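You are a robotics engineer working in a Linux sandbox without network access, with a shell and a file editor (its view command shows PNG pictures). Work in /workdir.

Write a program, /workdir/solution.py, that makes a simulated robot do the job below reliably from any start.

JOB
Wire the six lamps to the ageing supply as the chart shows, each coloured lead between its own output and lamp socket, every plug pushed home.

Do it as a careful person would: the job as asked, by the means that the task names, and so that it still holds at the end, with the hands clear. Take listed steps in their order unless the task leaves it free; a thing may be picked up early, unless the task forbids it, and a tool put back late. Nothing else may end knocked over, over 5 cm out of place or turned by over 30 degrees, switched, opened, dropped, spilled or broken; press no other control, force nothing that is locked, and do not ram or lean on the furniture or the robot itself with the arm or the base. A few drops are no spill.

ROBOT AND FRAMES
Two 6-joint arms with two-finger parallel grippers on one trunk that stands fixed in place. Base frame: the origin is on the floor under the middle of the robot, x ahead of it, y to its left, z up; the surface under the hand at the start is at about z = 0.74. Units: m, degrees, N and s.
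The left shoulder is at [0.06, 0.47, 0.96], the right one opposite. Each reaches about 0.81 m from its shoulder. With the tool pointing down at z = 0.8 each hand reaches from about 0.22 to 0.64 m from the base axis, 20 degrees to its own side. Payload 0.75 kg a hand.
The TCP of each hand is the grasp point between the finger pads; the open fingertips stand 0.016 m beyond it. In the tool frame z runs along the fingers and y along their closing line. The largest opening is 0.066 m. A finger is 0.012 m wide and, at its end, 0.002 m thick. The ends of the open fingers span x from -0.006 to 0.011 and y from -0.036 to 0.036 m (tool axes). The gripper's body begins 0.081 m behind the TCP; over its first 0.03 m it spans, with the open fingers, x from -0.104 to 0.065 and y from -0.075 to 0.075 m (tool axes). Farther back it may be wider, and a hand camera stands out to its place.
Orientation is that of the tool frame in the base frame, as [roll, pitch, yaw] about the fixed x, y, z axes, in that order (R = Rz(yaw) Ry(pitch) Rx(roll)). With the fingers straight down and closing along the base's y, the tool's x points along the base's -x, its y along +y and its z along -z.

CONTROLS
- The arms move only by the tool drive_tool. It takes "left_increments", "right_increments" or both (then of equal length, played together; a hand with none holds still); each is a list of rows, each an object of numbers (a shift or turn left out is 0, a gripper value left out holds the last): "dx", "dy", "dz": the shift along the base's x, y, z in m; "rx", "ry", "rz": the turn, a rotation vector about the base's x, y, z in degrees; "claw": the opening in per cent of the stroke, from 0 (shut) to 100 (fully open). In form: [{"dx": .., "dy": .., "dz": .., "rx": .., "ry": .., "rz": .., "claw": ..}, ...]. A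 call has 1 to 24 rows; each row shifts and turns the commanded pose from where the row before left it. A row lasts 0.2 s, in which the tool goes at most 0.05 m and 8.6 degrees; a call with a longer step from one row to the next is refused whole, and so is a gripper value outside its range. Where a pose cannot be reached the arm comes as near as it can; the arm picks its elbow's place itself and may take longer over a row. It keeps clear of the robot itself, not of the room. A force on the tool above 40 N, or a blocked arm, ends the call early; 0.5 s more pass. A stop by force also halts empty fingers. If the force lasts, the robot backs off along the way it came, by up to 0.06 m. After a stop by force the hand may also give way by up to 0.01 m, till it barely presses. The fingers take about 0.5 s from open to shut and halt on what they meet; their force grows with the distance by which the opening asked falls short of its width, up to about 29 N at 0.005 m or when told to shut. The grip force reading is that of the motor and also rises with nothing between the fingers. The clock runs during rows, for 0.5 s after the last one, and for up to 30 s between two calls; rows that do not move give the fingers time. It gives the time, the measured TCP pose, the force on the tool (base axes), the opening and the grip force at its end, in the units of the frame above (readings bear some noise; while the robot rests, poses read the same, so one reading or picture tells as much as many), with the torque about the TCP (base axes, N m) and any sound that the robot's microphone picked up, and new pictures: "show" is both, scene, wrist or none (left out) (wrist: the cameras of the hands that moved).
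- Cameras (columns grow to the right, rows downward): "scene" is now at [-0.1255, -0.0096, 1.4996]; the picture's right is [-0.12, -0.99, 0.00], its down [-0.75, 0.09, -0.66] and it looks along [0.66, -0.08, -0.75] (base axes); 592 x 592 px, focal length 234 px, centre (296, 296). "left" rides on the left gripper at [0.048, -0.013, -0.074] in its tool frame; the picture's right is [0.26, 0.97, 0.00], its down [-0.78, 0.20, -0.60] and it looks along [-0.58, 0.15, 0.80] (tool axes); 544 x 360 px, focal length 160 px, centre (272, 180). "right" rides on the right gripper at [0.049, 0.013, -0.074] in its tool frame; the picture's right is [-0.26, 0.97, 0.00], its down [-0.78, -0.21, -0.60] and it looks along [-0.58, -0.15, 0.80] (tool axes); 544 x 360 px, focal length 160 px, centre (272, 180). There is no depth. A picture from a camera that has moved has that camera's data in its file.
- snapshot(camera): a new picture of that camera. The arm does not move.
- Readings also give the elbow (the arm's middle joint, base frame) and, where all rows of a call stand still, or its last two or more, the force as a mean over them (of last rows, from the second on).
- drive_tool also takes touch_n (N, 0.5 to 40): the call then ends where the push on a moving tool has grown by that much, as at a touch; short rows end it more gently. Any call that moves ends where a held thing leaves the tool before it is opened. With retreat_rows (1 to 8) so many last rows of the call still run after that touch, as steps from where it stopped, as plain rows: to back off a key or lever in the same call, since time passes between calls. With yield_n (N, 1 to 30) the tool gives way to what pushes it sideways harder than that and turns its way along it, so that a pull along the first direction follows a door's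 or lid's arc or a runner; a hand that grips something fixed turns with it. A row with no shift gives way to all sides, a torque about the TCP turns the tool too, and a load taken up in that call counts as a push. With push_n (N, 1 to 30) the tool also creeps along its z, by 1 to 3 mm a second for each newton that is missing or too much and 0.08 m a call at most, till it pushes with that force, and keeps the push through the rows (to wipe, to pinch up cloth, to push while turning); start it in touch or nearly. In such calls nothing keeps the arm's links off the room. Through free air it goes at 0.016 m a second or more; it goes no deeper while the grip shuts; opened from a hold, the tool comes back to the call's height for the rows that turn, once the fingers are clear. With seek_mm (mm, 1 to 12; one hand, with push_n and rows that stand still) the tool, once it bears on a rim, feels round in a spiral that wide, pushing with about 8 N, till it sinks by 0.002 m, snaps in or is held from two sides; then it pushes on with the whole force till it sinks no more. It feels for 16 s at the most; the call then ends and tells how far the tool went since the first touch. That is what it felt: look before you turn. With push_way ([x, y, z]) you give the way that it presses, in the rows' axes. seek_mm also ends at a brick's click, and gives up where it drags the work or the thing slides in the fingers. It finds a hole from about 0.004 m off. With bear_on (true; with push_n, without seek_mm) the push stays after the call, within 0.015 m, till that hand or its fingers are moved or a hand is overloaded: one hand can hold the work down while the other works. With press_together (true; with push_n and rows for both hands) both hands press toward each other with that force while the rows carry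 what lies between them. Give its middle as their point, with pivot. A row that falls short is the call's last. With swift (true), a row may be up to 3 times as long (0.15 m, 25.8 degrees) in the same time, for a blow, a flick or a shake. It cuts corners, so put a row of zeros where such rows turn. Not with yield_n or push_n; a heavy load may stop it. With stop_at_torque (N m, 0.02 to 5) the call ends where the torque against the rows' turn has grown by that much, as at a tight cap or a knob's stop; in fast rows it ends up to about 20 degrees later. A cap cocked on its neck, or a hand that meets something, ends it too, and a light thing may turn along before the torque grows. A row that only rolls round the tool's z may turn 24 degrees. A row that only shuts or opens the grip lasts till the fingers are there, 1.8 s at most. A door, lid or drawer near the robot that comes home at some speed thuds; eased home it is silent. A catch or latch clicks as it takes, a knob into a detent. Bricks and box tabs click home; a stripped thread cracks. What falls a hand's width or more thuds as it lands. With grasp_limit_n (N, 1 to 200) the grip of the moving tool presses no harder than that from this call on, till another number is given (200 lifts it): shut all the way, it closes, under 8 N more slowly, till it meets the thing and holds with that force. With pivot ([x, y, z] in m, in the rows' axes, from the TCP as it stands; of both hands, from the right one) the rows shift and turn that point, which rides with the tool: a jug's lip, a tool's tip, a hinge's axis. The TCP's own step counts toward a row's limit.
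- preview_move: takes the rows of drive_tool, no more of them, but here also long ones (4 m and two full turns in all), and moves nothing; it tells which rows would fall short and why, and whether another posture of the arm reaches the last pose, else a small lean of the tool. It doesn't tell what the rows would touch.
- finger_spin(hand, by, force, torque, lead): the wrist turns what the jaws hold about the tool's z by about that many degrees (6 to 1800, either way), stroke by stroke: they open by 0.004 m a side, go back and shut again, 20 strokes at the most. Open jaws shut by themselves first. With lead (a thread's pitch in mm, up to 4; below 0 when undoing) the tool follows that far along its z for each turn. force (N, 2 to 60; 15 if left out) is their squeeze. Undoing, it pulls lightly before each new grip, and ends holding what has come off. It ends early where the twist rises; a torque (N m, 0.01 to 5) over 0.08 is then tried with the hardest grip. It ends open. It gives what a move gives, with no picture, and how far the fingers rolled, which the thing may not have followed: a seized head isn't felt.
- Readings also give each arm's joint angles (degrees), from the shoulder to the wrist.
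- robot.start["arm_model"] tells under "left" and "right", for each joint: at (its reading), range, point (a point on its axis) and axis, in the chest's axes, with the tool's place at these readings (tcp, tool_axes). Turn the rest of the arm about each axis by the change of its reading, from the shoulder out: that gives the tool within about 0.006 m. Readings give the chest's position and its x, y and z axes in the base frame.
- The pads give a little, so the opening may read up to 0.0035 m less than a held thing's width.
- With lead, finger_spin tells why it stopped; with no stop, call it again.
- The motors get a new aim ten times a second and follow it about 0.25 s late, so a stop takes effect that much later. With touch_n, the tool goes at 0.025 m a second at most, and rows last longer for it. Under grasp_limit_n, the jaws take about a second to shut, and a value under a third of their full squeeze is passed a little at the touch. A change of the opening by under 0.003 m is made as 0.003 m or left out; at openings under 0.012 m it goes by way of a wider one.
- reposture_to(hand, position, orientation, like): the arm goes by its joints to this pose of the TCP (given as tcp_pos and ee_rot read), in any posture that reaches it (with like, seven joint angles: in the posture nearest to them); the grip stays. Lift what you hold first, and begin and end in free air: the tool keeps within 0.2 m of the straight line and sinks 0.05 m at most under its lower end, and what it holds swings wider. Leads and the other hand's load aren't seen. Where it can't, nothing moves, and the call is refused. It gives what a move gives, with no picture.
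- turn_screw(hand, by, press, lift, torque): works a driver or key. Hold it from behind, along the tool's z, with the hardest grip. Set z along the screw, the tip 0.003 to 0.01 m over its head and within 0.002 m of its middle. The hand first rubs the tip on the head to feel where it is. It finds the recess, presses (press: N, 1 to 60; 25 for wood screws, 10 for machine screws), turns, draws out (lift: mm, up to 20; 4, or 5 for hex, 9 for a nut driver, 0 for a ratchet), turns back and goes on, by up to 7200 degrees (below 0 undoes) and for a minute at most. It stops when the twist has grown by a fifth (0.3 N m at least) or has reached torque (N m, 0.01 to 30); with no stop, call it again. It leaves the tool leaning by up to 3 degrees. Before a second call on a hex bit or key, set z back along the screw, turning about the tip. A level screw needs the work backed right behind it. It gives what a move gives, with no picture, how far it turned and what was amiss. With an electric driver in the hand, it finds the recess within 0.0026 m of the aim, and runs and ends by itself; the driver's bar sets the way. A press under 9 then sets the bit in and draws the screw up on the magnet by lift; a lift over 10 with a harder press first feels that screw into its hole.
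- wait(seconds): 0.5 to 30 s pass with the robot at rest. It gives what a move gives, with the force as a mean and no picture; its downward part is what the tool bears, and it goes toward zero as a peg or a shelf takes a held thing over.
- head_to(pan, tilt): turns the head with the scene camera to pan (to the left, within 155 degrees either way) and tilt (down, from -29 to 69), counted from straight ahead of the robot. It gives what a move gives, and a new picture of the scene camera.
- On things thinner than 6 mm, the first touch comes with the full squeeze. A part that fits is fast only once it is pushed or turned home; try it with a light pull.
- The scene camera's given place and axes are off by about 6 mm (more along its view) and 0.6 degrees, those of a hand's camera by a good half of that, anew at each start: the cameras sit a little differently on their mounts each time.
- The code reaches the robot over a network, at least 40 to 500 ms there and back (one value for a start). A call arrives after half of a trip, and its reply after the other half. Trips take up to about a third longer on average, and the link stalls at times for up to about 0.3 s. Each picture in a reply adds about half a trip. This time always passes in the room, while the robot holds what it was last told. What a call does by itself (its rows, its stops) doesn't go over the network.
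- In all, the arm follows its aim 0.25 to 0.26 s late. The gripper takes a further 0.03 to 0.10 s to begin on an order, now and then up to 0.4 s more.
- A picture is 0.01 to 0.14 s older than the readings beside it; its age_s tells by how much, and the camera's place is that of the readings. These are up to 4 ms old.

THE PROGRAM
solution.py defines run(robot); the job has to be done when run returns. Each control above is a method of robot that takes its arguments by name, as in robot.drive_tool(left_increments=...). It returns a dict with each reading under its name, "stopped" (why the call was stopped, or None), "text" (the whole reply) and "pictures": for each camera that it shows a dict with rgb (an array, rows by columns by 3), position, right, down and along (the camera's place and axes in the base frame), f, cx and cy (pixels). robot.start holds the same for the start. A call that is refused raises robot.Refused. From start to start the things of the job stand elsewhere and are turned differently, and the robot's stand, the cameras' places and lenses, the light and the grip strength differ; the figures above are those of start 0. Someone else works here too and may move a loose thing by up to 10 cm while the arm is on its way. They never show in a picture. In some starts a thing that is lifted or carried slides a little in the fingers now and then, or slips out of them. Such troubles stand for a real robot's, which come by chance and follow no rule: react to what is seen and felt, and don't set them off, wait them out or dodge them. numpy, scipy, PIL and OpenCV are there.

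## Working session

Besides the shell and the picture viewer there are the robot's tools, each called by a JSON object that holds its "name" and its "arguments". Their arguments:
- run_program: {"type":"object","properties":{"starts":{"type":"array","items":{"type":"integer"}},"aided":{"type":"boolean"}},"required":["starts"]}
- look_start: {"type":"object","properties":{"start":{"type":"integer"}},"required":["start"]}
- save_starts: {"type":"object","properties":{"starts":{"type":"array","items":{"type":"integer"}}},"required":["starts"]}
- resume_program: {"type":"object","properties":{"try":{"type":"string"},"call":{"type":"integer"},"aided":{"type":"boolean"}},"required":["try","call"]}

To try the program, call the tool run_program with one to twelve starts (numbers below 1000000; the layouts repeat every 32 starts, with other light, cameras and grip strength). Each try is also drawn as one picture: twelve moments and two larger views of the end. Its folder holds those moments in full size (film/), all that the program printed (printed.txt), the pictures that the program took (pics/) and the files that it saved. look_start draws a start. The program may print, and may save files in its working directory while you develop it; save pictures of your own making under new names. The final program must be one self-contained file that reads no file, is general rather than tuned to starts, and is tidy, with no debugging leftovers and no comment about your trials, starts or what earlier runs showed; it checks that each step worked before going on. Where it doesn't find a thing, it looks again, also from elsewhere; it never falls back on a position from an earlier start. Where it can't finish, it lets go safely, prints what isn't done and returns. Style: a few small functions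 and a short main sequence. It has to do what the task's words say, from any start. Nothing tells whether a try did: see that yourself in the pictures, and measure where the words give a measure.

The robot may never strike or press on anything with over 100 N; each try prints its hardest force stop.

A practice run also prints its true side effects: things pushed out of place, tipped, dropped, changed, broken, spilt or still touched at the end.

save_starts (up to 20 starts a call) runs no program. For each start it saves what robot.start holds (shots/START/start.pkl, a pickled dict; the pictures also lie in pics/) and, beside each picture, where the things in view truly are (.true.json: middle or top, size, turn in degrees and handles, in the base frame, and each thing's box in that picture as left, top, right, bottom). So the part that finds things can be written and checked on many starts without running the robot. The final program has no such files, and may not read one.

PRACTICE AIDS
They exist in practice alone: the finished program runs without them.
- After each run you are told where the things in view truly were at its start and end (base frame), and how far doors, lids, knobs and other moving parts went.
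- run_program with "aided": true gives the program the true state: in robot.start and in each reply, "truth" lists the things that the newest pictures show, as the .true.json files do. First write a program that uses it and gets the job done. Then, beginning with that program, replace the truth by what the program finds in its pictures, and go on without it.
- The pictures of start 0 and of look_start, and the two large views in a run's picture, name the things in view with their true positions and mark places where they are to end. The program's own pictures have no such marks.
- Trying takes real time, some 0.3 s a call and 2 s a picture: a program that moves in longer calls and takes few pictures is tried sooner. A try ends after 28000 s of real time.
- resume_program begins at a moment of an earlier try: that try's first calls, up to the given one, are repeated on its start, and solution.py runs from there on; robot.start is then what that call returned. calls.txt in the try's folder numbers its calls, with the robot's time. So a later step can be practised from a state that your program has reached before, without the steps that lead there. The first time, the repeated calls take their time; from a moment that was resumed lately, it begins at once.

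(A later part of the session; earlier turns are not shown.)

{"name": "run_program", "arguments": {"starts": [0], "aided": true}}

```text
start 0: the program ran to its end; ended at 61 s after 42 calls; force stops 0; side effects: none; picture: runs/004_start0/film.png
truly, at the start (base frame, m): red lead middle [0.268, -0.199, 0.743]; red plug middle [0.288, -0.057, 0.746], turned -13.0 degrees; red plug middle [0.33, -0.083, 0.746], turned -44.0 degrees; yellow lead middle [0.34, 0.19, 0.743]; yellow plug middle [0.385, 0.321, 0.746], turned -155.0 degrees; yellow plug middle [0.429, 0.297, 0.746], turned 76.0 degrees; green lead middle [0.342, -0.32, 0.743]; green plug middle [0.292, -0.447, 0.746], turned -101.0 degrees; green plug middle [0.34, -0.46, 0.746], turned 36.0 degrees; blue lead middle [0.438, 0.298, 0.743]; blue plug middle [0.381, 0.424, 0.746], turned -21.0 degrees; blue plug middle [0.429, 0.437, 0.746], turned -138.0 degrees; white lead middle [0.483, -0.359, 0.743]; white plug middle [0.417, -0.481, 0.746], turned -128.0 degrees; white plug middle [0.464, -0.496, 0.746], turned -86.0 degrees; orange lead middle [0.41, 0.059, 0.743]
truly, at the end (base frame, m): red lead middle [0.268, -0.199, 0.743]; red plug middle [0.288, -0.057, 0.746], turned -13.0 degrees; red plug middle [0.33, -0.083, 0.746], turned -44.0 degrees; yellow lead middle [0.34, 0.19, 0.743]; yellow plug middle [0.385, 0.321, 0.746], turned -155.0 degrees; yellow plug middle [0.429, 0.297, 0.746], turned 76.0 degrees; green lead middle [0.342, -0.32, 0.743]; green plug middle [0.292, -0.447, 0.746], turned -101.0 degrees; green plug middle [0.34, -0.46, 0.746], turned 36.0 degrees; blue lead middle [0.438, 0.298, 0.743]; blue plug middle [0.381, 0.424, 0.746], turned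 -21.0 degrees; blue plug middle [0.429, 0.437, 0.746], turned -138.0 degrees; white lead middle [0.483, -0.359, 0.743]; white plug middle [0.417, -0.481, 0.746], turned -128.0 degrees; white plug middle [0.464, -0.496, 0.746], turned -86.0 degrees; orange lead middle [0.41, 0.059, 0.743]
p=[0.4783, 0.0031, 0.7824] rot=[180.0, 24.7, 179.7] F=[1.7, -0.3, 0.6] T=[-0.12, 0.13, -0.02] w=0.033 ff=0.1 q=[54.3, 60.0, 0.0, 48.5, -23.3, 58.7, 64.0] stop=None
claw t=41.1 left p=[0.4783, 0.0032, 0.7823] rot=[180.0, 24.7, 179.7] F=[1.5, -2.8, 0.9] T=[-0.03, 0.15, 0.08] w=0.0129 ff=0.0 q=[54.3, 60.0, 0.0, 48.5, -23.3, 58.7, 64.0] stop=None
claw t=42.5 left p=[0.4782, 0.0032, 0.7822] rot=[180.0, 24.7, 179.7] F=[1.9, -1.8, 0.9] T=[-0.01, 0.12, 0.02] w=0.0 ff=23.0 q=[54.3, 60.0, 0.0, 48.5, -23.3, 58.7, 64.0] stop=None
e cmd [0.48  0.1   0.785] [180.  25. 180.] t=44.2 left p=[0.4766, 0.1053, 0.7746] rot=[179.3, 24.1, 179.7] F=[9.7, -10.5, -5.4] T=[0.13, 0.14, 0.11] w=0.0 ff=22.7 q=[47.6, 44.6, 0.0, 81.0, -27.6, 41.5, 66.2] stop=None
f cmd [0.48  0.2   0.785] [180.  25. 180.] t=45.8 left p=[0.4771, 0.2015, 0.778] rot=[179.8, 24.1, -179.8] F=[8.6, -6.8, -5.5] T=[0.17, 0.14, 0.2] w=0.0 ff=22.6 q=[38.7, 34.5, 0.0, 100.7, -31.6, 29.6, 64.5] stop=None
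g cmd [0.48  0.3   0.785] [180.  25. 180.] t=47.4 left p=[0.4763, 0.3003, 0.7806] rot=[-179.8, 24.1, -179.7] F=[8.7, -4.1, -6.0] T=[0.13, 0.15, 0.18] w=0.0 ff=22.4 q=[26.8, 27.3, 0.0, 114.7, -33.5, 19.3, 56.9] stop=None
h cmd [0.4 0.3 0.9] [180.  25. 180.] t=49.1 left p=[0.399, 0.2997, 0.9015] rot=[-179.5, 24.9, -180.0] F=[7.5, -4.6, -2.3] T=[-0.13, -0.18, -0.13] w=0.0 ff=22.6 q=[33.5, 0.7, 0.0, 125.4, -23.3, 34.8, 50.3] stop=None
i cmd [0.36 0.3  0.95] [180.  25.  90.] t=52.5 left p=[0.3563, 0.2994, 0.9553] rot=[-178.4, 25.1, 90.6] F=[-8.4, 1.3, -1.5] T=[0.1, -0.23, 0.04] w=0.0 ff=21.9 q=[15.9, -3.5, 0.0, 118.5, 27.9, 62.1, -86.5] stop=None
j cmd [ 0.4  -0.2   0.92] [180.   0. 180.] t=55.3 right p=[0.3975, -0.2026, 0.9195] rot=[-180.0, 0.0, -179.7] F=[-8.4, -6.2, -1.7] T=[0.22, -0.2, 0.0] w=0.066 ff=0.1 q=[38.4, 18.2, 0.0, 92.7, 0.0, 69.1, 38.1] stop=None
k cmd [ 0.48  -0.2    0.785] [180.  25. 180.] t=57.1 right p=[0.478, -0.2007, 0.7891] rot=[179.6, 25.4, 179.7] F=[1.5, 1.1, 3.1] T=[-0.11, 0.12, -0.09] w=0.066 ff=0.1 q=[38.9, 32.9, 0.0, 101.6, -33.0, 29.2, 65.8] stop=None
l cmd [ 0.48  -0.1    0.785] [180.  25. 180.] t=58.7 right p=[0.4745, -0.1068, 0.7827] rot=[-179.5, 25.3, -179.0] F=[-6.9, -8.7, 2.4] T=[0.16, -0.15, 0.14] w=0.066 ff=0.0 q=[47.8, 42.8, 0.0, 83.2, -29.3, 40.3, 67.2] stop=None
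m cmd [ 0.4  -0.1   0.92] [180.  25. 180.] t=60.5 right p=[0.4021, -0.0997, 0.9108] rot=[-179.1, 25.1, -179.0] F=[7.6, 10.7, -2.0] T=[0.17, -0.16, 0.14] w=0.066 ff=0.1 q=[55.4, 24.0, 0.0, 89.2, -25.6, 55.1, 67.1] stop=None
```

```bash
cd /workdir; ls runs/004_start0 runs/004_start0/pics; cat runs/004_start0/printed.txt; cat runs/004_start0/calls.txt | head -8
```

```text
runs/004_start0:
calls.txt
film
film.png
log.pkl
pics
printed.txt
solution.py

runs/004_start0/pics:
000_left.json
000_left.png
000_right.json
000_right.png
000_scene.json
000_scene.png
003_scene.json
003_scene.png
004_left.json
004_left.png
004_scene.json
004_scene.png
005_left.json
005_left.png
006_left.json
006_left.png
007_left.json
007_left.png
007_scene.json
007_scene.png
035_left.json
035_left.png
036_left.json
036_left.png
038_left.json
038_left.png
039_left.json
039_left.png
040_left.json
040_left.png
041_left.json
041_left.png
043_left.json
043_left.png
044_left.json
044_left.png
044_scene.json
044_scene.png
045_right.json
045_right.png
046_right.json
046_right.png
047_right.json
047_right.png
049_right.json
049_right.png
 cmd [0.36 0.5  1.  ] [180.   0. 180.] t=3.1 left p=[0.3583, 0.4991, 1.0027] rot=[-179.1, -0.6, -180.0] F=[2.8, 0.4, -2.9] T=[0.13, -0.25, -0.02] w=0.066 ff=0.0 q=[-6.1, -9.5, 0.0, 111.7, 0.8, 78.6, -6.3] stop=None
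 cmd [ 0.36 -0.5   1.  ] [180.   0. 180.] t=4.9 right p=[0.3615, -0.4997, 1.0] rot=[179.5, -0.6, 180.0] F=[10.4, -0.9, 2.2] T=[0.0, 0.3, 0.02] w=0.066 ff=0.2 q=[-6.0, -8.9, 0.0, 111.6, 0.4, 78.0, -6.1] stop=None
clock: 4.9
left_tcp_pos: [0.3583, 0.4991, 1.003]
left_ee_rot: [-179.1, -0.6, 179.9]
left_contact_force: [2.3, -0.5, -2.9]
left_wrist_torque: [0.12, -0.24, -0.02]
left_grip_width: 0.066
left_finger_force: 0.1
left_joint angles: [-6.1, -9.6, 0.0, 111.7, 0.9, 78.6, -6.4]
left_elbow: [0.069, 0.4712, 1.2661]
right_tcp_pos: [0.3615, -0.4997, 1.0]
right_ee_rot: [179.5, -0.6, 180.0]
right_contact_force: [10.4, -0.9, 2.2]
right_wrist_torque: [0.0, 0.3, 0.02]
right_grip_width: 0.066
right_finger_force: 0.2
right_joint angles: [-6.0, -8.9, 0.0, 111.6, 0.4, 78.0, -6.1]
right_elbow: [0.0721, -0.471, 1.266]
right joints allow a turn about the tool's z of: [180.0, -160.0]
chest position: [0.0001, 0.0001, 0.9601]
chest axes: [[1.0, 0.0, 0.0], [0.0, 1.0, 0.0], [0.0, 0.0, 1.0]]
head pan, tilt: [-6.7, 48.7]
clock: 6.3
left_tcp_pos: [0.3583, 0.4991, 1.0032]
left_ee_rot: [-179.1, -0.6, 179.9]
left_contact_force: [2.5, 0.1, -2.7]
left_wrist_torque: [0.11, -0.23, 0.01]
left_grip_width: 0.066
left_finger_force: 0.1
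left_joint angles: [-6.1, -9.6, 0.0, 111.7, 0.9, 78.6, -6.4]
left_elbow: [0.069, 0.4712, 1.2661]
right_tcp_pos: [0.3612, -0.4997, 0.9997]
right_ee_rot: [179.4, -0.6, 180.0]
right_contact_force: [9.1, -0.5, 2.2]
right_wrist_torque: [-0.05, 0.3, -0.03]
right_grip_width: 0.066
right_finger_force: 0.1
right_joint angles: [-6.0, -8.9, 0.0, 111.7, 0.5, 77.9, -6.2]
right_elbow: [0.0721, -0.471, 1.266]
chest position: [0.0001, 0.0001, 0.9601]
chest axes: [[1.0, 0.0, 0.0], [0.0, 1.0, 0.0], [0.0, 0.0, 1.0]]
head pan, tilt: [0.1, 50.1]
a cmd [0.4  0.   0.92] [180.   0. 180.] t=9.9 left p=[0.3967, 0.0021, 0.9188] rot=[179.8, -0.3, 179.6] F=[-10.9, 13.4, -2.7] T=[-0.12, 0.03, -0.02] w=0.066 ff=0.1 q=[54.2, 55.0, 0.0, 28.3, 0.2, 97.1, 53.8] stop=None
b cmd [0.4  0.   0.85] [180.  20. 180.] t=11.7 left p=[0.3969, 0.0042, 0.8375] rot=[179.1, 18.7, 179.5] F=[10.4, -16.5, -3.2] T=[0.12, 0.17, 0.05] w=0.066 ff=0.1 q=[59.8, 46.4, 0.0, 62.5, -18.5, 63.4, 66.7] stop=None
c cmd [0.45 0.   0.8 ] [180.  25. 180.] t=13.1 left p=[0.4485, 0.0055, 0.7994] rot=[179.7, 24.4, 179.8] F=[-8.1, 12.2, 2.5] T=[0.14, 0.21, 0.12] w=0.066 ff=0.0 q=[56.7, 53.7, 0.0, 57.5, -24.3, 57.5, 67.6] stop=None
d cmd [0.48  0.    0.785] [180.  25. 180.] t=14.2 left p=[0.4792, 0.0061, 0.7856] rot=[179.9, 24.9, 179.8] F=[-9.5, 14.5, 2.6] T=[-0.17, -0.16, -0.13] w=0.066 ff=0.1 q=[54.1, 59.1, 0.0, 49.6, -23.6, 58.4, 64.1] stop=None
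still t=15.6 left p=[0.4797, 0.0048, 0.7854] rot=[-179.9, 24.9, 179.9] F=[-10.3, 15.0, 2.7] T=[-0.2, -0.2, -0.11] w=0.066 ff=0.1 q=[54.2, 59.4, 0.0, 49.0, -23.5, 58.5, 64.0] stop=None
still t=16.6 left p=[0.4797, 0.0047, 0.7854] rot=[-179.9, 24.9, 179.9] F=[-10.2, 14.2, 3.4] T=[-0.16, -0.18, -0.09] w=0.066 ff=0.1 q=[54.2, 59.5, 0.0, 48.9, -23.5, 58.6, 64.0] stop=None
still t=17.7 left p=[0.4797, 0.0046, 0.7854] rot=[-179.9, 24.9, 179.9] F=[-8.9, 13.1, 2.6] T=[-0.16, -0.21, -0.12] w=0.066 ff=0.1 q=[54.2, 59.5, 0.0, 48.9, -23.5, 58.6, 64.0] stop=None
y+1 t=18.7 left p=[0.4797, 0.0045, 0.7854] rot=[-179.9, 24.9, 179.9] F=[-10.6, 13.9, 1.2] T=[-0.17, -0.2, -0.13] w=0.066 ff=0.0 q=[54.2, 59.5, 0.0, 48.9, -23.5, 58.6, 64.0] stop=None
y+1 t=19.7 left p=[0.4797, 0.0044, 0.7853] rot=[-179.9, 24.9, 179.9] F=[-0.3, 1.0, 1.7] T=[0.11, -0.04, -0.01] w=0.066 ff=0.1 q=[54.2, 59.5, 0.0, 48.8, -23.5, 58.6, 64.0] stop=None
y+1 t=20.8 left p=[0.4791, 0.0053, 0.7841] rot=[179.9, 24.8, 179.8] F=[4.7, -7.3, 0.9] T=[0.27, 0.1, 0.12] w=0.066 ff=0.1 q=[54.2, 59.5, 0.0, 49.0, -23.5, 58.6, 64.0] stop=None
y+1 t=21.8 left p=[0.4779, 0.0066, 0.7807] rot=[179.7, 24.6, 179.6] F=[5.8, -9.4, -0.6] T=[0.23, 0.13, 0.12] w=0.066 ff=0.1 q=[54.2, 59.6, 0.0, 49.6, -23.5, 58.3, 64.0] stop=None
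y+1 t=22.8 left p=[0.4778, 0.0067, 0.7806] rot=[179.7, 24.6, 179.5] F=[4.5, -6.0, -0.4] T=[0.12, 0.06, 0.08] w=0.066 ff=0.1 q=[54.2, 59.5, 0.0, 49.6, -23.5, 58.2, 64.0] stop=None
y-1 t=23.9 left p=[0.4778, 0.0067, 0.7805] rot=[179.7, 24.6, 179.5] F=[4.4, -5.4, -0.8] T=[0.15, 0.08, 0.03] w=0.066 ff=0.0 q=[54.2, 59.5, 0.0, 49.6, -23.5, 58.2, 64.0] stop=None
y-1 t=24.9 left p=[0.4778, 0.0068, 0.7805] rot=[179.7, 24.6, 179.5] F=[-3.4, 6.0, 0.3] T=[-0.13, -0.1, -0.08] w=0.066 ff=0.0 q=[54.2, 59.5, 0.0, 49.7, -23.5, 58.2, 64.0] stop=None
y-1 t=25.9 left p=[0.4778, 0.0067, 0.7806] rot=[179.7, 24.6, 179.5] F=[-5.6, 9.2, -0.2] T=[-0.2, -0.13, -0.12] w=0.066 ff=0.0 q=[54.2, 59.5, 0.0, 49.6, -23.5, 58.2, 64.0] stop=None
y-1 t=26.9 left p=[0.4789, 0.004, 0.7856] rot=[180.0, 24.9, 179.8] F=[-9.7, 14.2, 2.0] T=[-0.21, -0.19, -0.13] w=0.066 ff=0.0 q=[54.3, 59.5, 0.0, 48.8, -23.5, 58.7, 64.0] stop=None
y-1 t=28.0 left p=[0.4795, 0.0027, 0.7859] rot=[-179.9, 24.9, 179.9] F=[-10.5, 15.0, 2.4] T=[-0.18, -0.17, -0.1] w=0.066 ff=0.1 q=[54.3, 59.8, 0.0, 48.1, -23.4, 59.0, 64.0] stop=None
z+1 t=29.0 left p=[0.4796, 0.0025, 0.7859] rot=[-179.9, 24.9, 179.9] F=[-10.4, 14.9, 2.9] T=[-0.17, -0.2, -0.13] w=0.066 ff=0.0 q=[54.3, 59.9, 0.0, 48.0, -23.4, 59.1, 64.0] stop=None
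z+1 t=30.0 left p=[0.4793, 0.0028, 0.7858] rot=[179.9, 24.8, 179.8] F=[-7.3, 12.0, 1.4] T=[-0.18, -0.19, -0.09] w=0.066 ff=0.0 q=[54.3, 59.9, 0.0, 47.9, -23.3, 59.3, 63.8] stop=None
z+1 t=31.1 left p=[0.4793, 0.0027, 0.7858] rot=[179.9, 24.8, 179.8] F=[-4.4, 5.4, 1.6] T=[-0.17, -0.2, -0.13] w=0.066 ff=0.0 q=[54.3, 59.9, 0.0, 47.9, -23.3, 59.3, 63.8] stop=None
z+1 t=32.1 left p=[0.4792, 0.0028, 0.7858] rot=[179.9, 24.8, 179.8] F=[-3.6, 5.9, 1.2] T=[-0.2, -0.21, -0.13] w=0.066 ff=0.1 q=[54.3, 59.9, 0.0, 47.9, -23.3, 59.4, 63.8] stop=None
z+1 t=33.2 left p=[0.479, 0.0033, 0.7854] rot=[179.8, 24.8, 179.8] F=[6.7, -8.7, -1.3] T=[0.07, -0.1, -0.03] w=0.066 ff=0.0 q=[54.3, 59.9, 0.0, 47.9, -23.3, 59.4, 63.8] stop=None
z-1 t=34.2 left p=[0.4789, 0.0033, 0.7853] rot=[179.8, 24.7, 179.7] F=[1.7, -1.9, -0.2] T=[-0.01, -0.09, -0.05] w=0.066 ff=0.0 q=[54.3, 59.9, 0.0, 47.9, -23.3, 59.4, 63.8] stop=None
z-1 t=35.2 left p=[0.4788, 0.0034, 0.7853] rot=[179.8, 24.7, 179.7] F=[3.5, -3.9, 0.6] T=[0.1, 0.02, 0.03] w=0.066 ff=0.1 q=[54.3, 59.9, 0.0, 48.0, -23.3, 59.4, 63.8] stop=None
z-1 t=36.5 left p=[0.478, 0.0042, 0.7829] rot=[179.6, 24.6, 179.6] F=[1.3, -2.2, 0.5] T=[0.14, 0.02, 0.06] w=0.066 ff=0.0 q=[54.3, 59.9, 0.0, 48.3, -23.3, 59.2, 63.8] stop=None
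z-1 t=37.5 left p=[0.478, 0.0041, 0.7828] rot=[179.6, 24.6, 179.6] F=[2.0, -2.9, 0.1] T=[0.27, 0.14, 0.07] w=0.066 ff=0.0 q=[54.3, 59.9, 0.0, 48.3, -23.3, 59.1, 63.8] stop=None
z-1 t=38.5 left p=[0.4781, 0.0038, 0.7828] rot=[179.7, 24.6, 179.6] F=[1.8, -2.5, 0.5] T=[0.22, 0.12, 0.11] w=0.066 ff=0.0 q=[54.3, 59.9, 0.0, 48.3, -23.3, 59.0, 63.8] stop=None
claw t=39.7 left p=[0.4783, 0.0031, 0.7824] rot=[180.0, 24.7, 179.7] F=[1.7, -0.3, 0.6] T=[-0.12, 0.13, -0.02] w=0.033 ff=0.1 q=[54.3, 60.0, 0.0, 48.5, -23.3, 58.7, 64.0] stop=None
claw t=41.1 left p=[0.4783, 0.0032, 0.7823] rot=[180.0, 24.7, 179.7] F=[1.5, -2.8, 0.9] T=[-0.03, 0.15, 0.08] w=0.0129 ff=0.0 q=[54.3, 60.0, 0.0, 48.5, -23.3, 58.7, 64.0] stop=None
claw t=42.5 left p=[0.4782, 0.0032, 0.7822] rot=[180.0, 24.7, 179.7] F=[1.9, -1.8, 0.9] T=[-0.01, 0.12, 0.02] w=0.0 ff=23.0 q=[54.3, 60.0, 0.0, 48.5, -23.3, 58.7, 64.0] stop=None
e cmd [0.48  0.1   0.785] [180.  25. 180.] t=44.2 left p=[0.4766, 0.1053, 0.7746] rot=[179.3, 24.1, 179.7] F=[9.7, -10.5, -5.4] T=[0.13, 0.14, 0.11] w=0.0 ff=22.7 q=[47.6, 44.6, 0.0, 81.0, -27.6, 41.5, 66.2] stop=None
f cmd [0.48  0.2   0.785] [180.  25. 180.] t=45.8 left p=[0.4771, 0.2015, 0.778] rot=[179.8, 24.1, -179.8] F=[8.6, -6.8, -5.5] T=[0.17, 0.14, 0.2] w=0.0 ff=22.6 q=[38.7, 34.5, 0.0, 100.7, -31.6, 29.6, 64.5] stop=None
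g cmd [0.48  0.3   0.785] [180.  25. 180.] t=47.4 left p=[0.4763, 0.3003, 0.7806] rot=[-179.8, 24.1, -179.7] F=[8.7, -4.1, -6.0] T=[0.13, 0.15, 0.18] w=0.0 ff=22.4 q=[26.8, 27.3, 0.0, 114.7, -33.5, 19.3, 56.9] stop=None
h cmd [0.4 0.3 0.9] [180.  25. 180.] t=49.1 left p=[0.399, 0.2997, 0.9015] rot=[-179.5, 24.9, -180.0] F=[7.5, -4.6, -2.3] T=[-0.13, -0.18, -0.13] w=0.0 ff=22.6 q=[33.5, 0.7, 0.0, 125.4, -23.3, 34.8, 50.3] stop=None
i cmd [0.36 0.3  0.95] [180.  25.  90.] t=52.5 left p=[0.3563, 0.2994, 0.9553] rot=[-178.4, 25.1, 90.6] F=[-8.4, 1.3, -1.5] T=[0.1, -0.23, 0.04] w=0.0 ff=21.9 q=[15.9, -3.5, 0.0, 118.5, 27.9, 62.1, -86.5] stop=None
j cmd [ 0.4  -0.2   0.92] [180.   0. 180.] t=55.3 right p=[0.3975, -0.2026, 0.9195] rot=[-180.0, 0.0, -179.7] F=[-8.4, -6.2, -1.7] T=[0.22, -0.2, 0.0] w=0.066 ff=0.1 q=[38.4, 18.2, 0.0, 92.7, 0.0, 69.1, 38.1] stop=None
k cmd [ 0.48  -0.2    0.785] [180.  25. 180.] t=57.1 right p=[0.478, -0.2007, 0.7891] rot=[179.6, 25.4, 179.7] F=[1.5, 1.1, 3.1] T=[-0.11, 0.12, -0.09] w=0.066 ff=0.1 q=[38.9, 32.9, 0.0, 101.6, -33.0, 29.2, 65.8] stop=None
l cmd [ 0.48  -0.1    0.785] [180.  25. 180.] t=58.7 right p=[0.4745, -0.1068, 0.7827] rot=[-179.5, 25.3, -179.0] F=[-6.9, -8.7, 2.4] T=[0.16, -0.15, 0.14] w=0.066 ff=0.0 q=[47.8, 42.8, 0.0, 83.2, -29.3, 40.3, 67.2] stop=None
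m cmd [ 0.4  -0.1   0.92] [180.  25. 180.] t=60.5 right p=[0.4021, -0.0997, 0.9108] rot=[-179.1, 25.1, -179.0] F=[7.6, 10.7, -2.0] T=[0.17, -0.16, 0.14] w=0.066 ff=0.1 q=[55.4, 24.0, 0.0, 89.2, -25.6, 55.1, 67.1] stop=None
1 3.1 s drive_tool
2 4.9 s drive_tool
3 6.3 s head_to
4 9.9 s drive_tool
5 11.7 s drive_tool
6 13.1 s drive_tool
7 14.2 s drive_tool
8 15.6 s drive_tool
```

View /workdir/runs/004_start0/film.png

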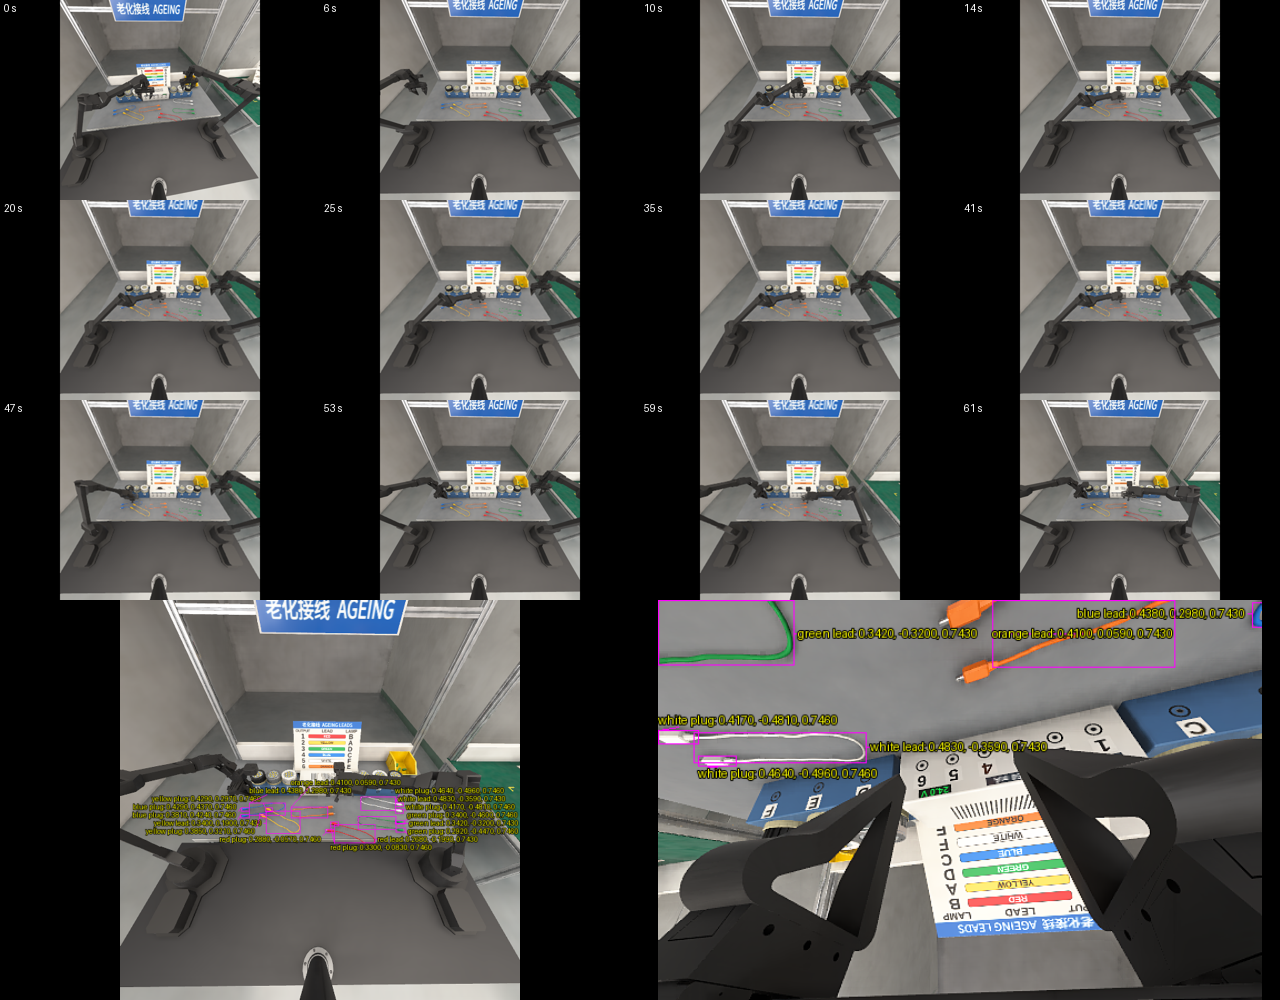

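```bash
cd /workdir; cat > dev/mont.py <<'EOF'
import sys
from PIL import Image, ImageDraw
def mont(files, out, cols=2, scale=1.5, crop=None, rot=True):
    ims=[]
    for f in files:
        im=Image.open(f).convert('RGB')
        if crop: im=im.crop(crop)
        if rot and 'scene' not in f and 'film' not in f: im=im.rotate(180)
        im=im.resize((int(im.width*scale),int(im.height*scale)),Image.LANCZOS)
        ImageDraw.Draw(im).text((3,3),f.split('/')[-1],fill=(255,255,0))
        ims.append(im)
    w=max(i.width for i in ims);h=max(i.height for i in ims)
    W=Image.new('RGB',(w*cols,h*((len(ims)+cols-1)//cols)))
    for k,i in enumerate(ims): W.paste(i,(w*(k%cols),h*(k//cols)))
    W.save(out)
if __name__=='__main__':
    d=sys.argv[1]; cols=int(sys.argv[2]); sc=float(sys.argv[3])
    import glob
    fs=[]
    for n in sys.argv[4:]:
        fs+=sorted(glob.glob(f'{d}/pics/{n}*.png'))
    mont(fs,'/tmp/m.png',cols,sc)
EOF
python3 dev/mont.py runs/004_start0 2 1.6 006_l 007_l 036 038 040 046
```

```text
(no output)
```

View /tmp/m.png

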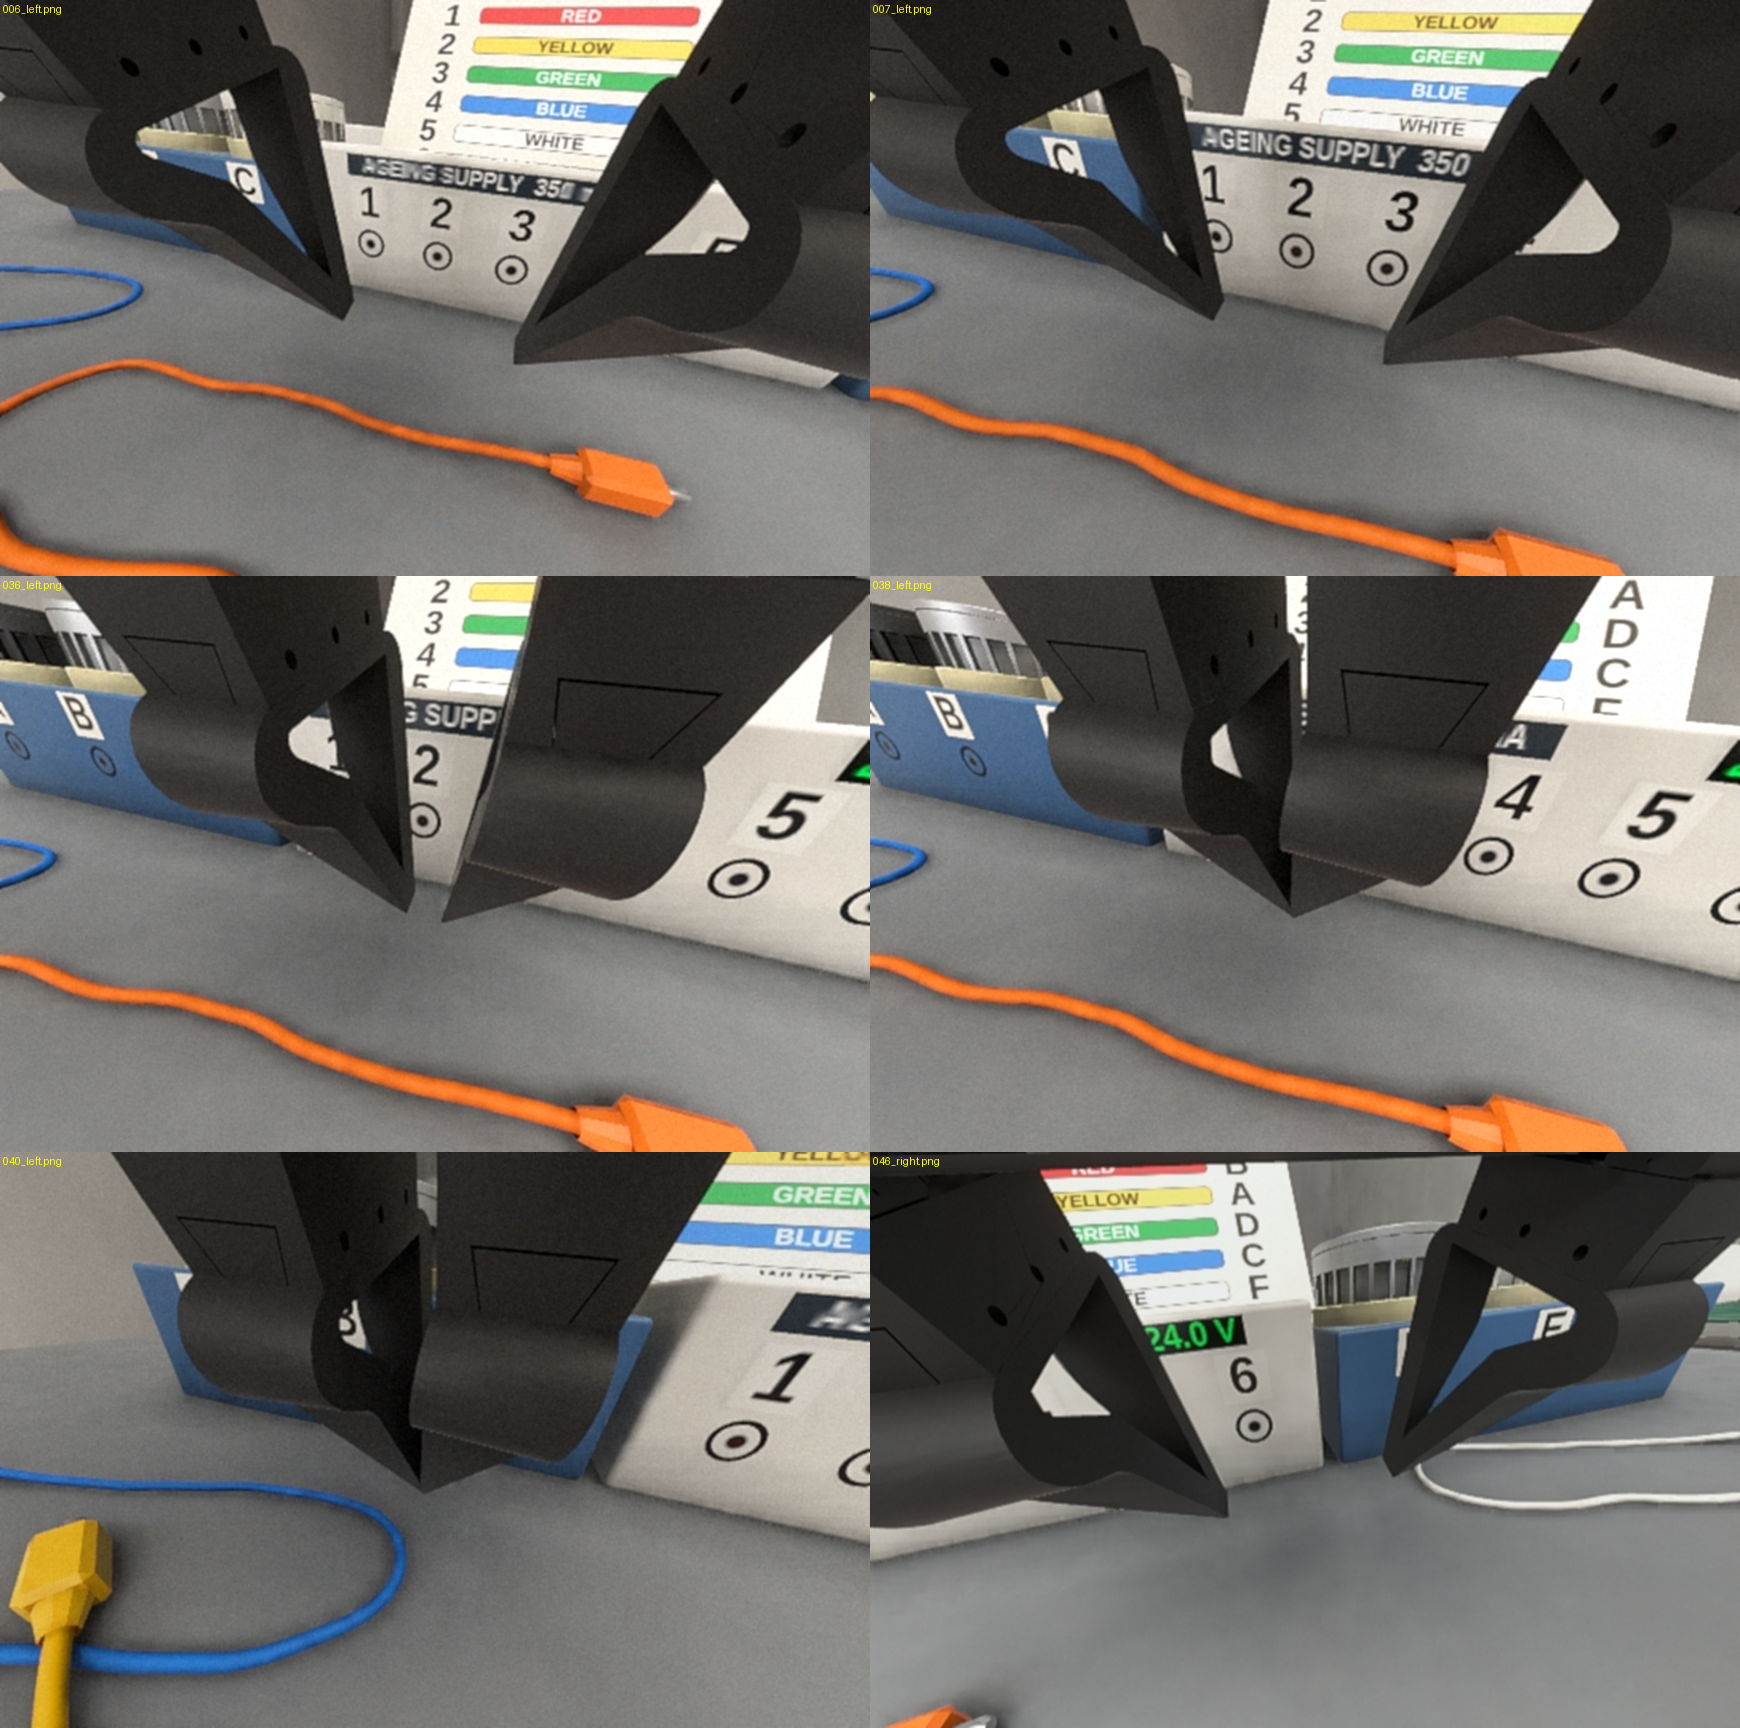

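```bash
cd /workdir; python3 -c "
from PIL import Image
W=Image.new('RGB',(1600,1300))
d='runs/004_start0/pics/'
W.paste(Image.open(d+'003_scene.png').crop((180,170,440,300)).resize((1560,780),Image.BICUBIC),(0,0))
W.paste(Image.open(d+'006_left.png').rotate(180).crop((330,260,450,340)).resize((720,480),Image.BICUBIC),(0,800))
W.paste(Image.open(d+'040_left.png').rotate(180).crop((0,220,100,320)).resize((500,500),Image.BICUBIC),(750,800))
W.save('/tmp/a.png')
"; python3 dev/mont.py runs/004_start0 2 1.5 004_l 005_l 045 049
```

```text
(no output)
```

View /tmp/a.png

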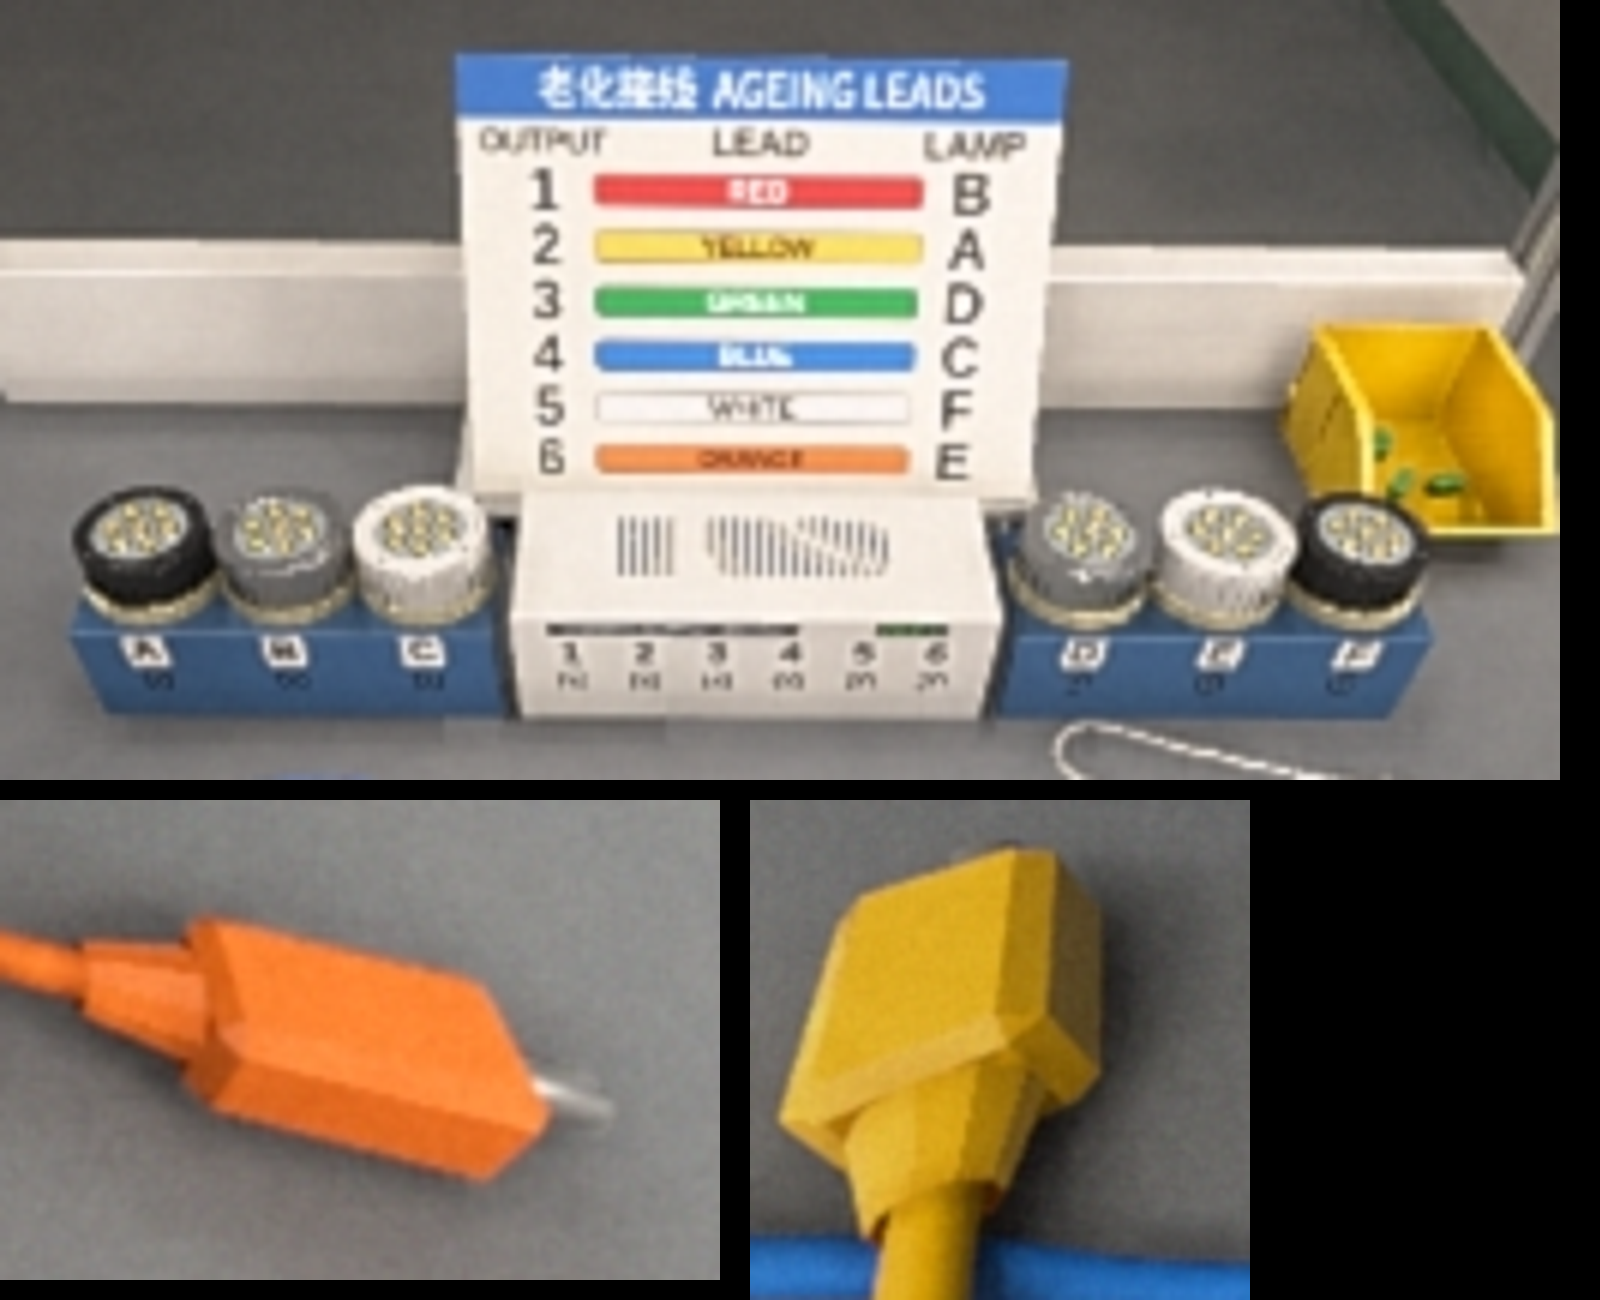

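View /tmp/m.png

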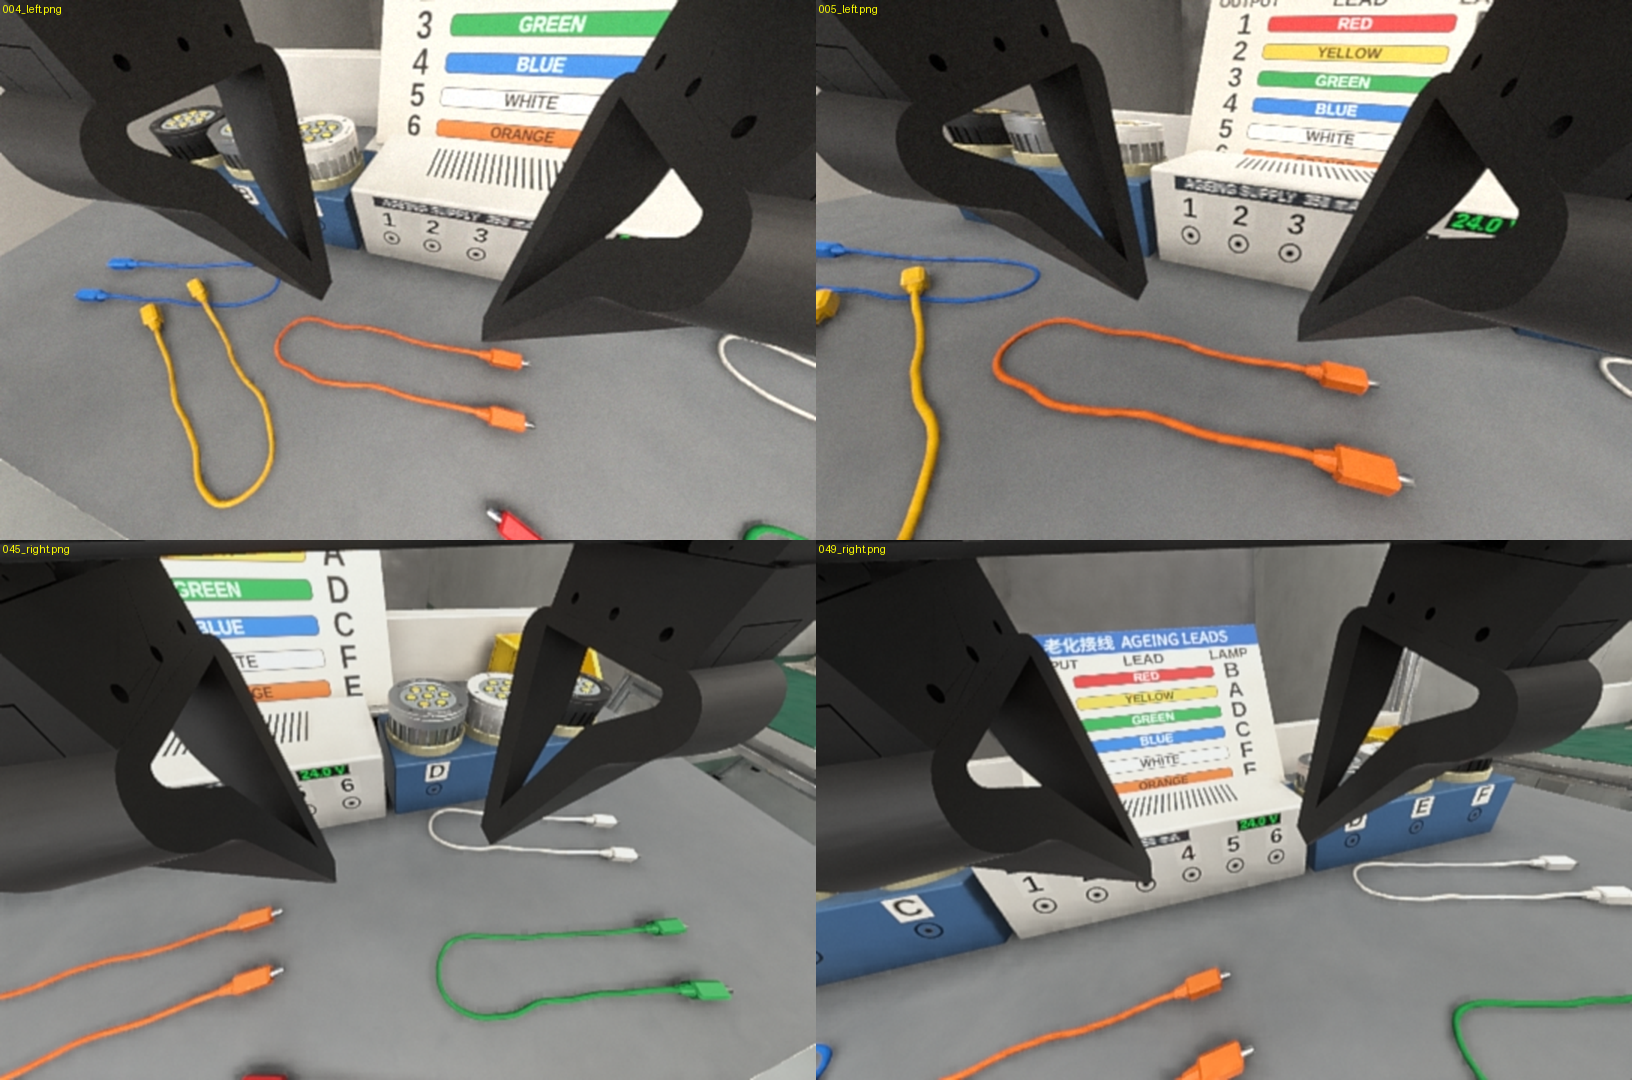

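```bash
cd /workdir; cat > dev/geo.py <<'EOF'
import numpy as np, cv2, json, pickle
from PIL import Image
def load(f):
    j=json.load(open(f.replace('.png','.json')))
    p={k:np.array(v) if isinstance(v,list) else v for k,v in j.items()}
    p['rgb']=np.array(Image.open(f).convert('RGB'))
    return p
def ray(p,u,v): return p['along']+p['right']*(u-p['cx'])/p['f']+p['down']*(v-p['cy'])/p['f']
def hit(p,u,v,ax,val):
    d=ray(p,u,v); return p['position']+d*(val-p['position'][ax])/d[ax]
def proj(p,P):
    P=np.asarray(P)-p['position']; z=P@p['along']
    return np.stack([p['cx']+p['f']*(P@p['right'])/z,p['cy']+p['f']*(P@p['down'])/z],-1)
EOF
python3 -c "
import sys; sys.path.insert(0,'dev')
from geo import *
p=load('runs/004_start0/pics/003_scene.png')
c=lambda x,y:(180+x/6,170+y/6)
for n,xy in dict(LbotL=(108,713),LbotR=(503,716),SbotL=(522,717),SbotR=(982,719),RbotL=(1000,716),RbotR=(1387,718),backL=(10,402),backR=(1280,408)).items():
    print(n,hit(p,*c(*xy),2,0.74).round(4))
x=hit(p,*c(750,718),2,0.74)[0]
for n,xy in dict(LtopL=(68,628),StopL=(510,612),StopR=(1003,614),RtopR=(1435,632),A=(158,682),B=(293,683),C=(428,683),s1=(573,683),s6=(932,684),D=(1078,685),E=(1209,686),F=(1341,686)).items():
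    print(n,hit(p,*c(*xy),0,x).round(4))
for n,xy in dict(SbackL=(524,492),SbackR=(975,497)).items():
    print(n,hit(p,*c(*xy),2,0.82).round(4))
for n,xy in dict(lampC=(420,525),lampD=(1088,528),lampA=(140,525),lampF=(1362,532)).items():
    for z in (0.84,0.86,0.88):print(n,hit(p,*c(*xy),2,z).round(4))
for n,xy in dict(chTL=(456,52),chTR=(1068,60),chBL=(472,492),chBR=(1033,497)).items():
    for x in (0.7,0.75):print(n,hit(p,*c(*xy),0,x).round(4))
"

```

```text
LbotL [0.5472 0.4258 0.74  ]
LbotR [0.5446 0.1401 0.74  ]
SbotL [0.5437 0.1263 0.74  ]
SbotR [ 0.5421 -0.2051  0.74  ]
RbotL [ 0.545  -0.2185  0.74  ]
RbotR [ 0.5434 -0.4971  0.74  ]
backL [0.9185 0.6137 0.74  ]
backR [ 0.9109 -0.5177  0.74  ]
LtopL [0.5429 0.4224 0.8306]
StopL [0.5429 0.1241 0.8459]
StopR [ 0.5429 -0.2028  0.8444]
RtopR [ 0.5429 -0.496   0.8279]
A [0.5429 0.3776 0.7775]
B [0.5429 0.2832 0.7766]
C [0.5429 0.1886 0.7767]
s1 [0.5429 0.087  0.7769]
s6 [ 0.5429 -0.1645  0.7761]
D [ 0.5429 -0.267   0.7752]
E [ 0.5429 -0.3591  0.7743]
F [ 0.5429 -0.4517  0.7744]
SbackL [0.6974 0.1296 0.82  ]
SbackR [ 0.692  -0.2068  0.82  ]
lampC [0.6368 0.1966 0.84  ]
lampC [0.6136 0.1906 0.86  ]
lampC [0.5904 0.1847 0.88  ]
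lampD [ 0.6341 -0.2764  0.84  ]
lampD [ 0.611 -0.268  0.86 ]
lampD [ 0.5879 -0.2596  0.88  ]
lampA [0.6366 0.3951 0.84  ]
lampA [0.6134 0.3831 0.86  ]
lampA [0.5902 0.3711 0.88  ]
lampF [ 0.6301 -0.4689  0.84  ]
lampF [ 0.6071 -0.4547  0.86  ]
lampF [ 0.5841 -0.4404  0.88  ]
chTL [0.7    0.1388 1.1393]
chTL [0.75   0.1472 1.1176]
chTR [ 0.7    -0.2134  1.1349]
chTR [ 0.75   -0.2263  1.113 ]
chBL [0.7    0.169  0.8178]
chBL [0.75   0.1792 0.7767]
chBR [ 0.7    -0.2525  0.8134]
chBR [ 0.75   -0.2677  0.772 ]
```

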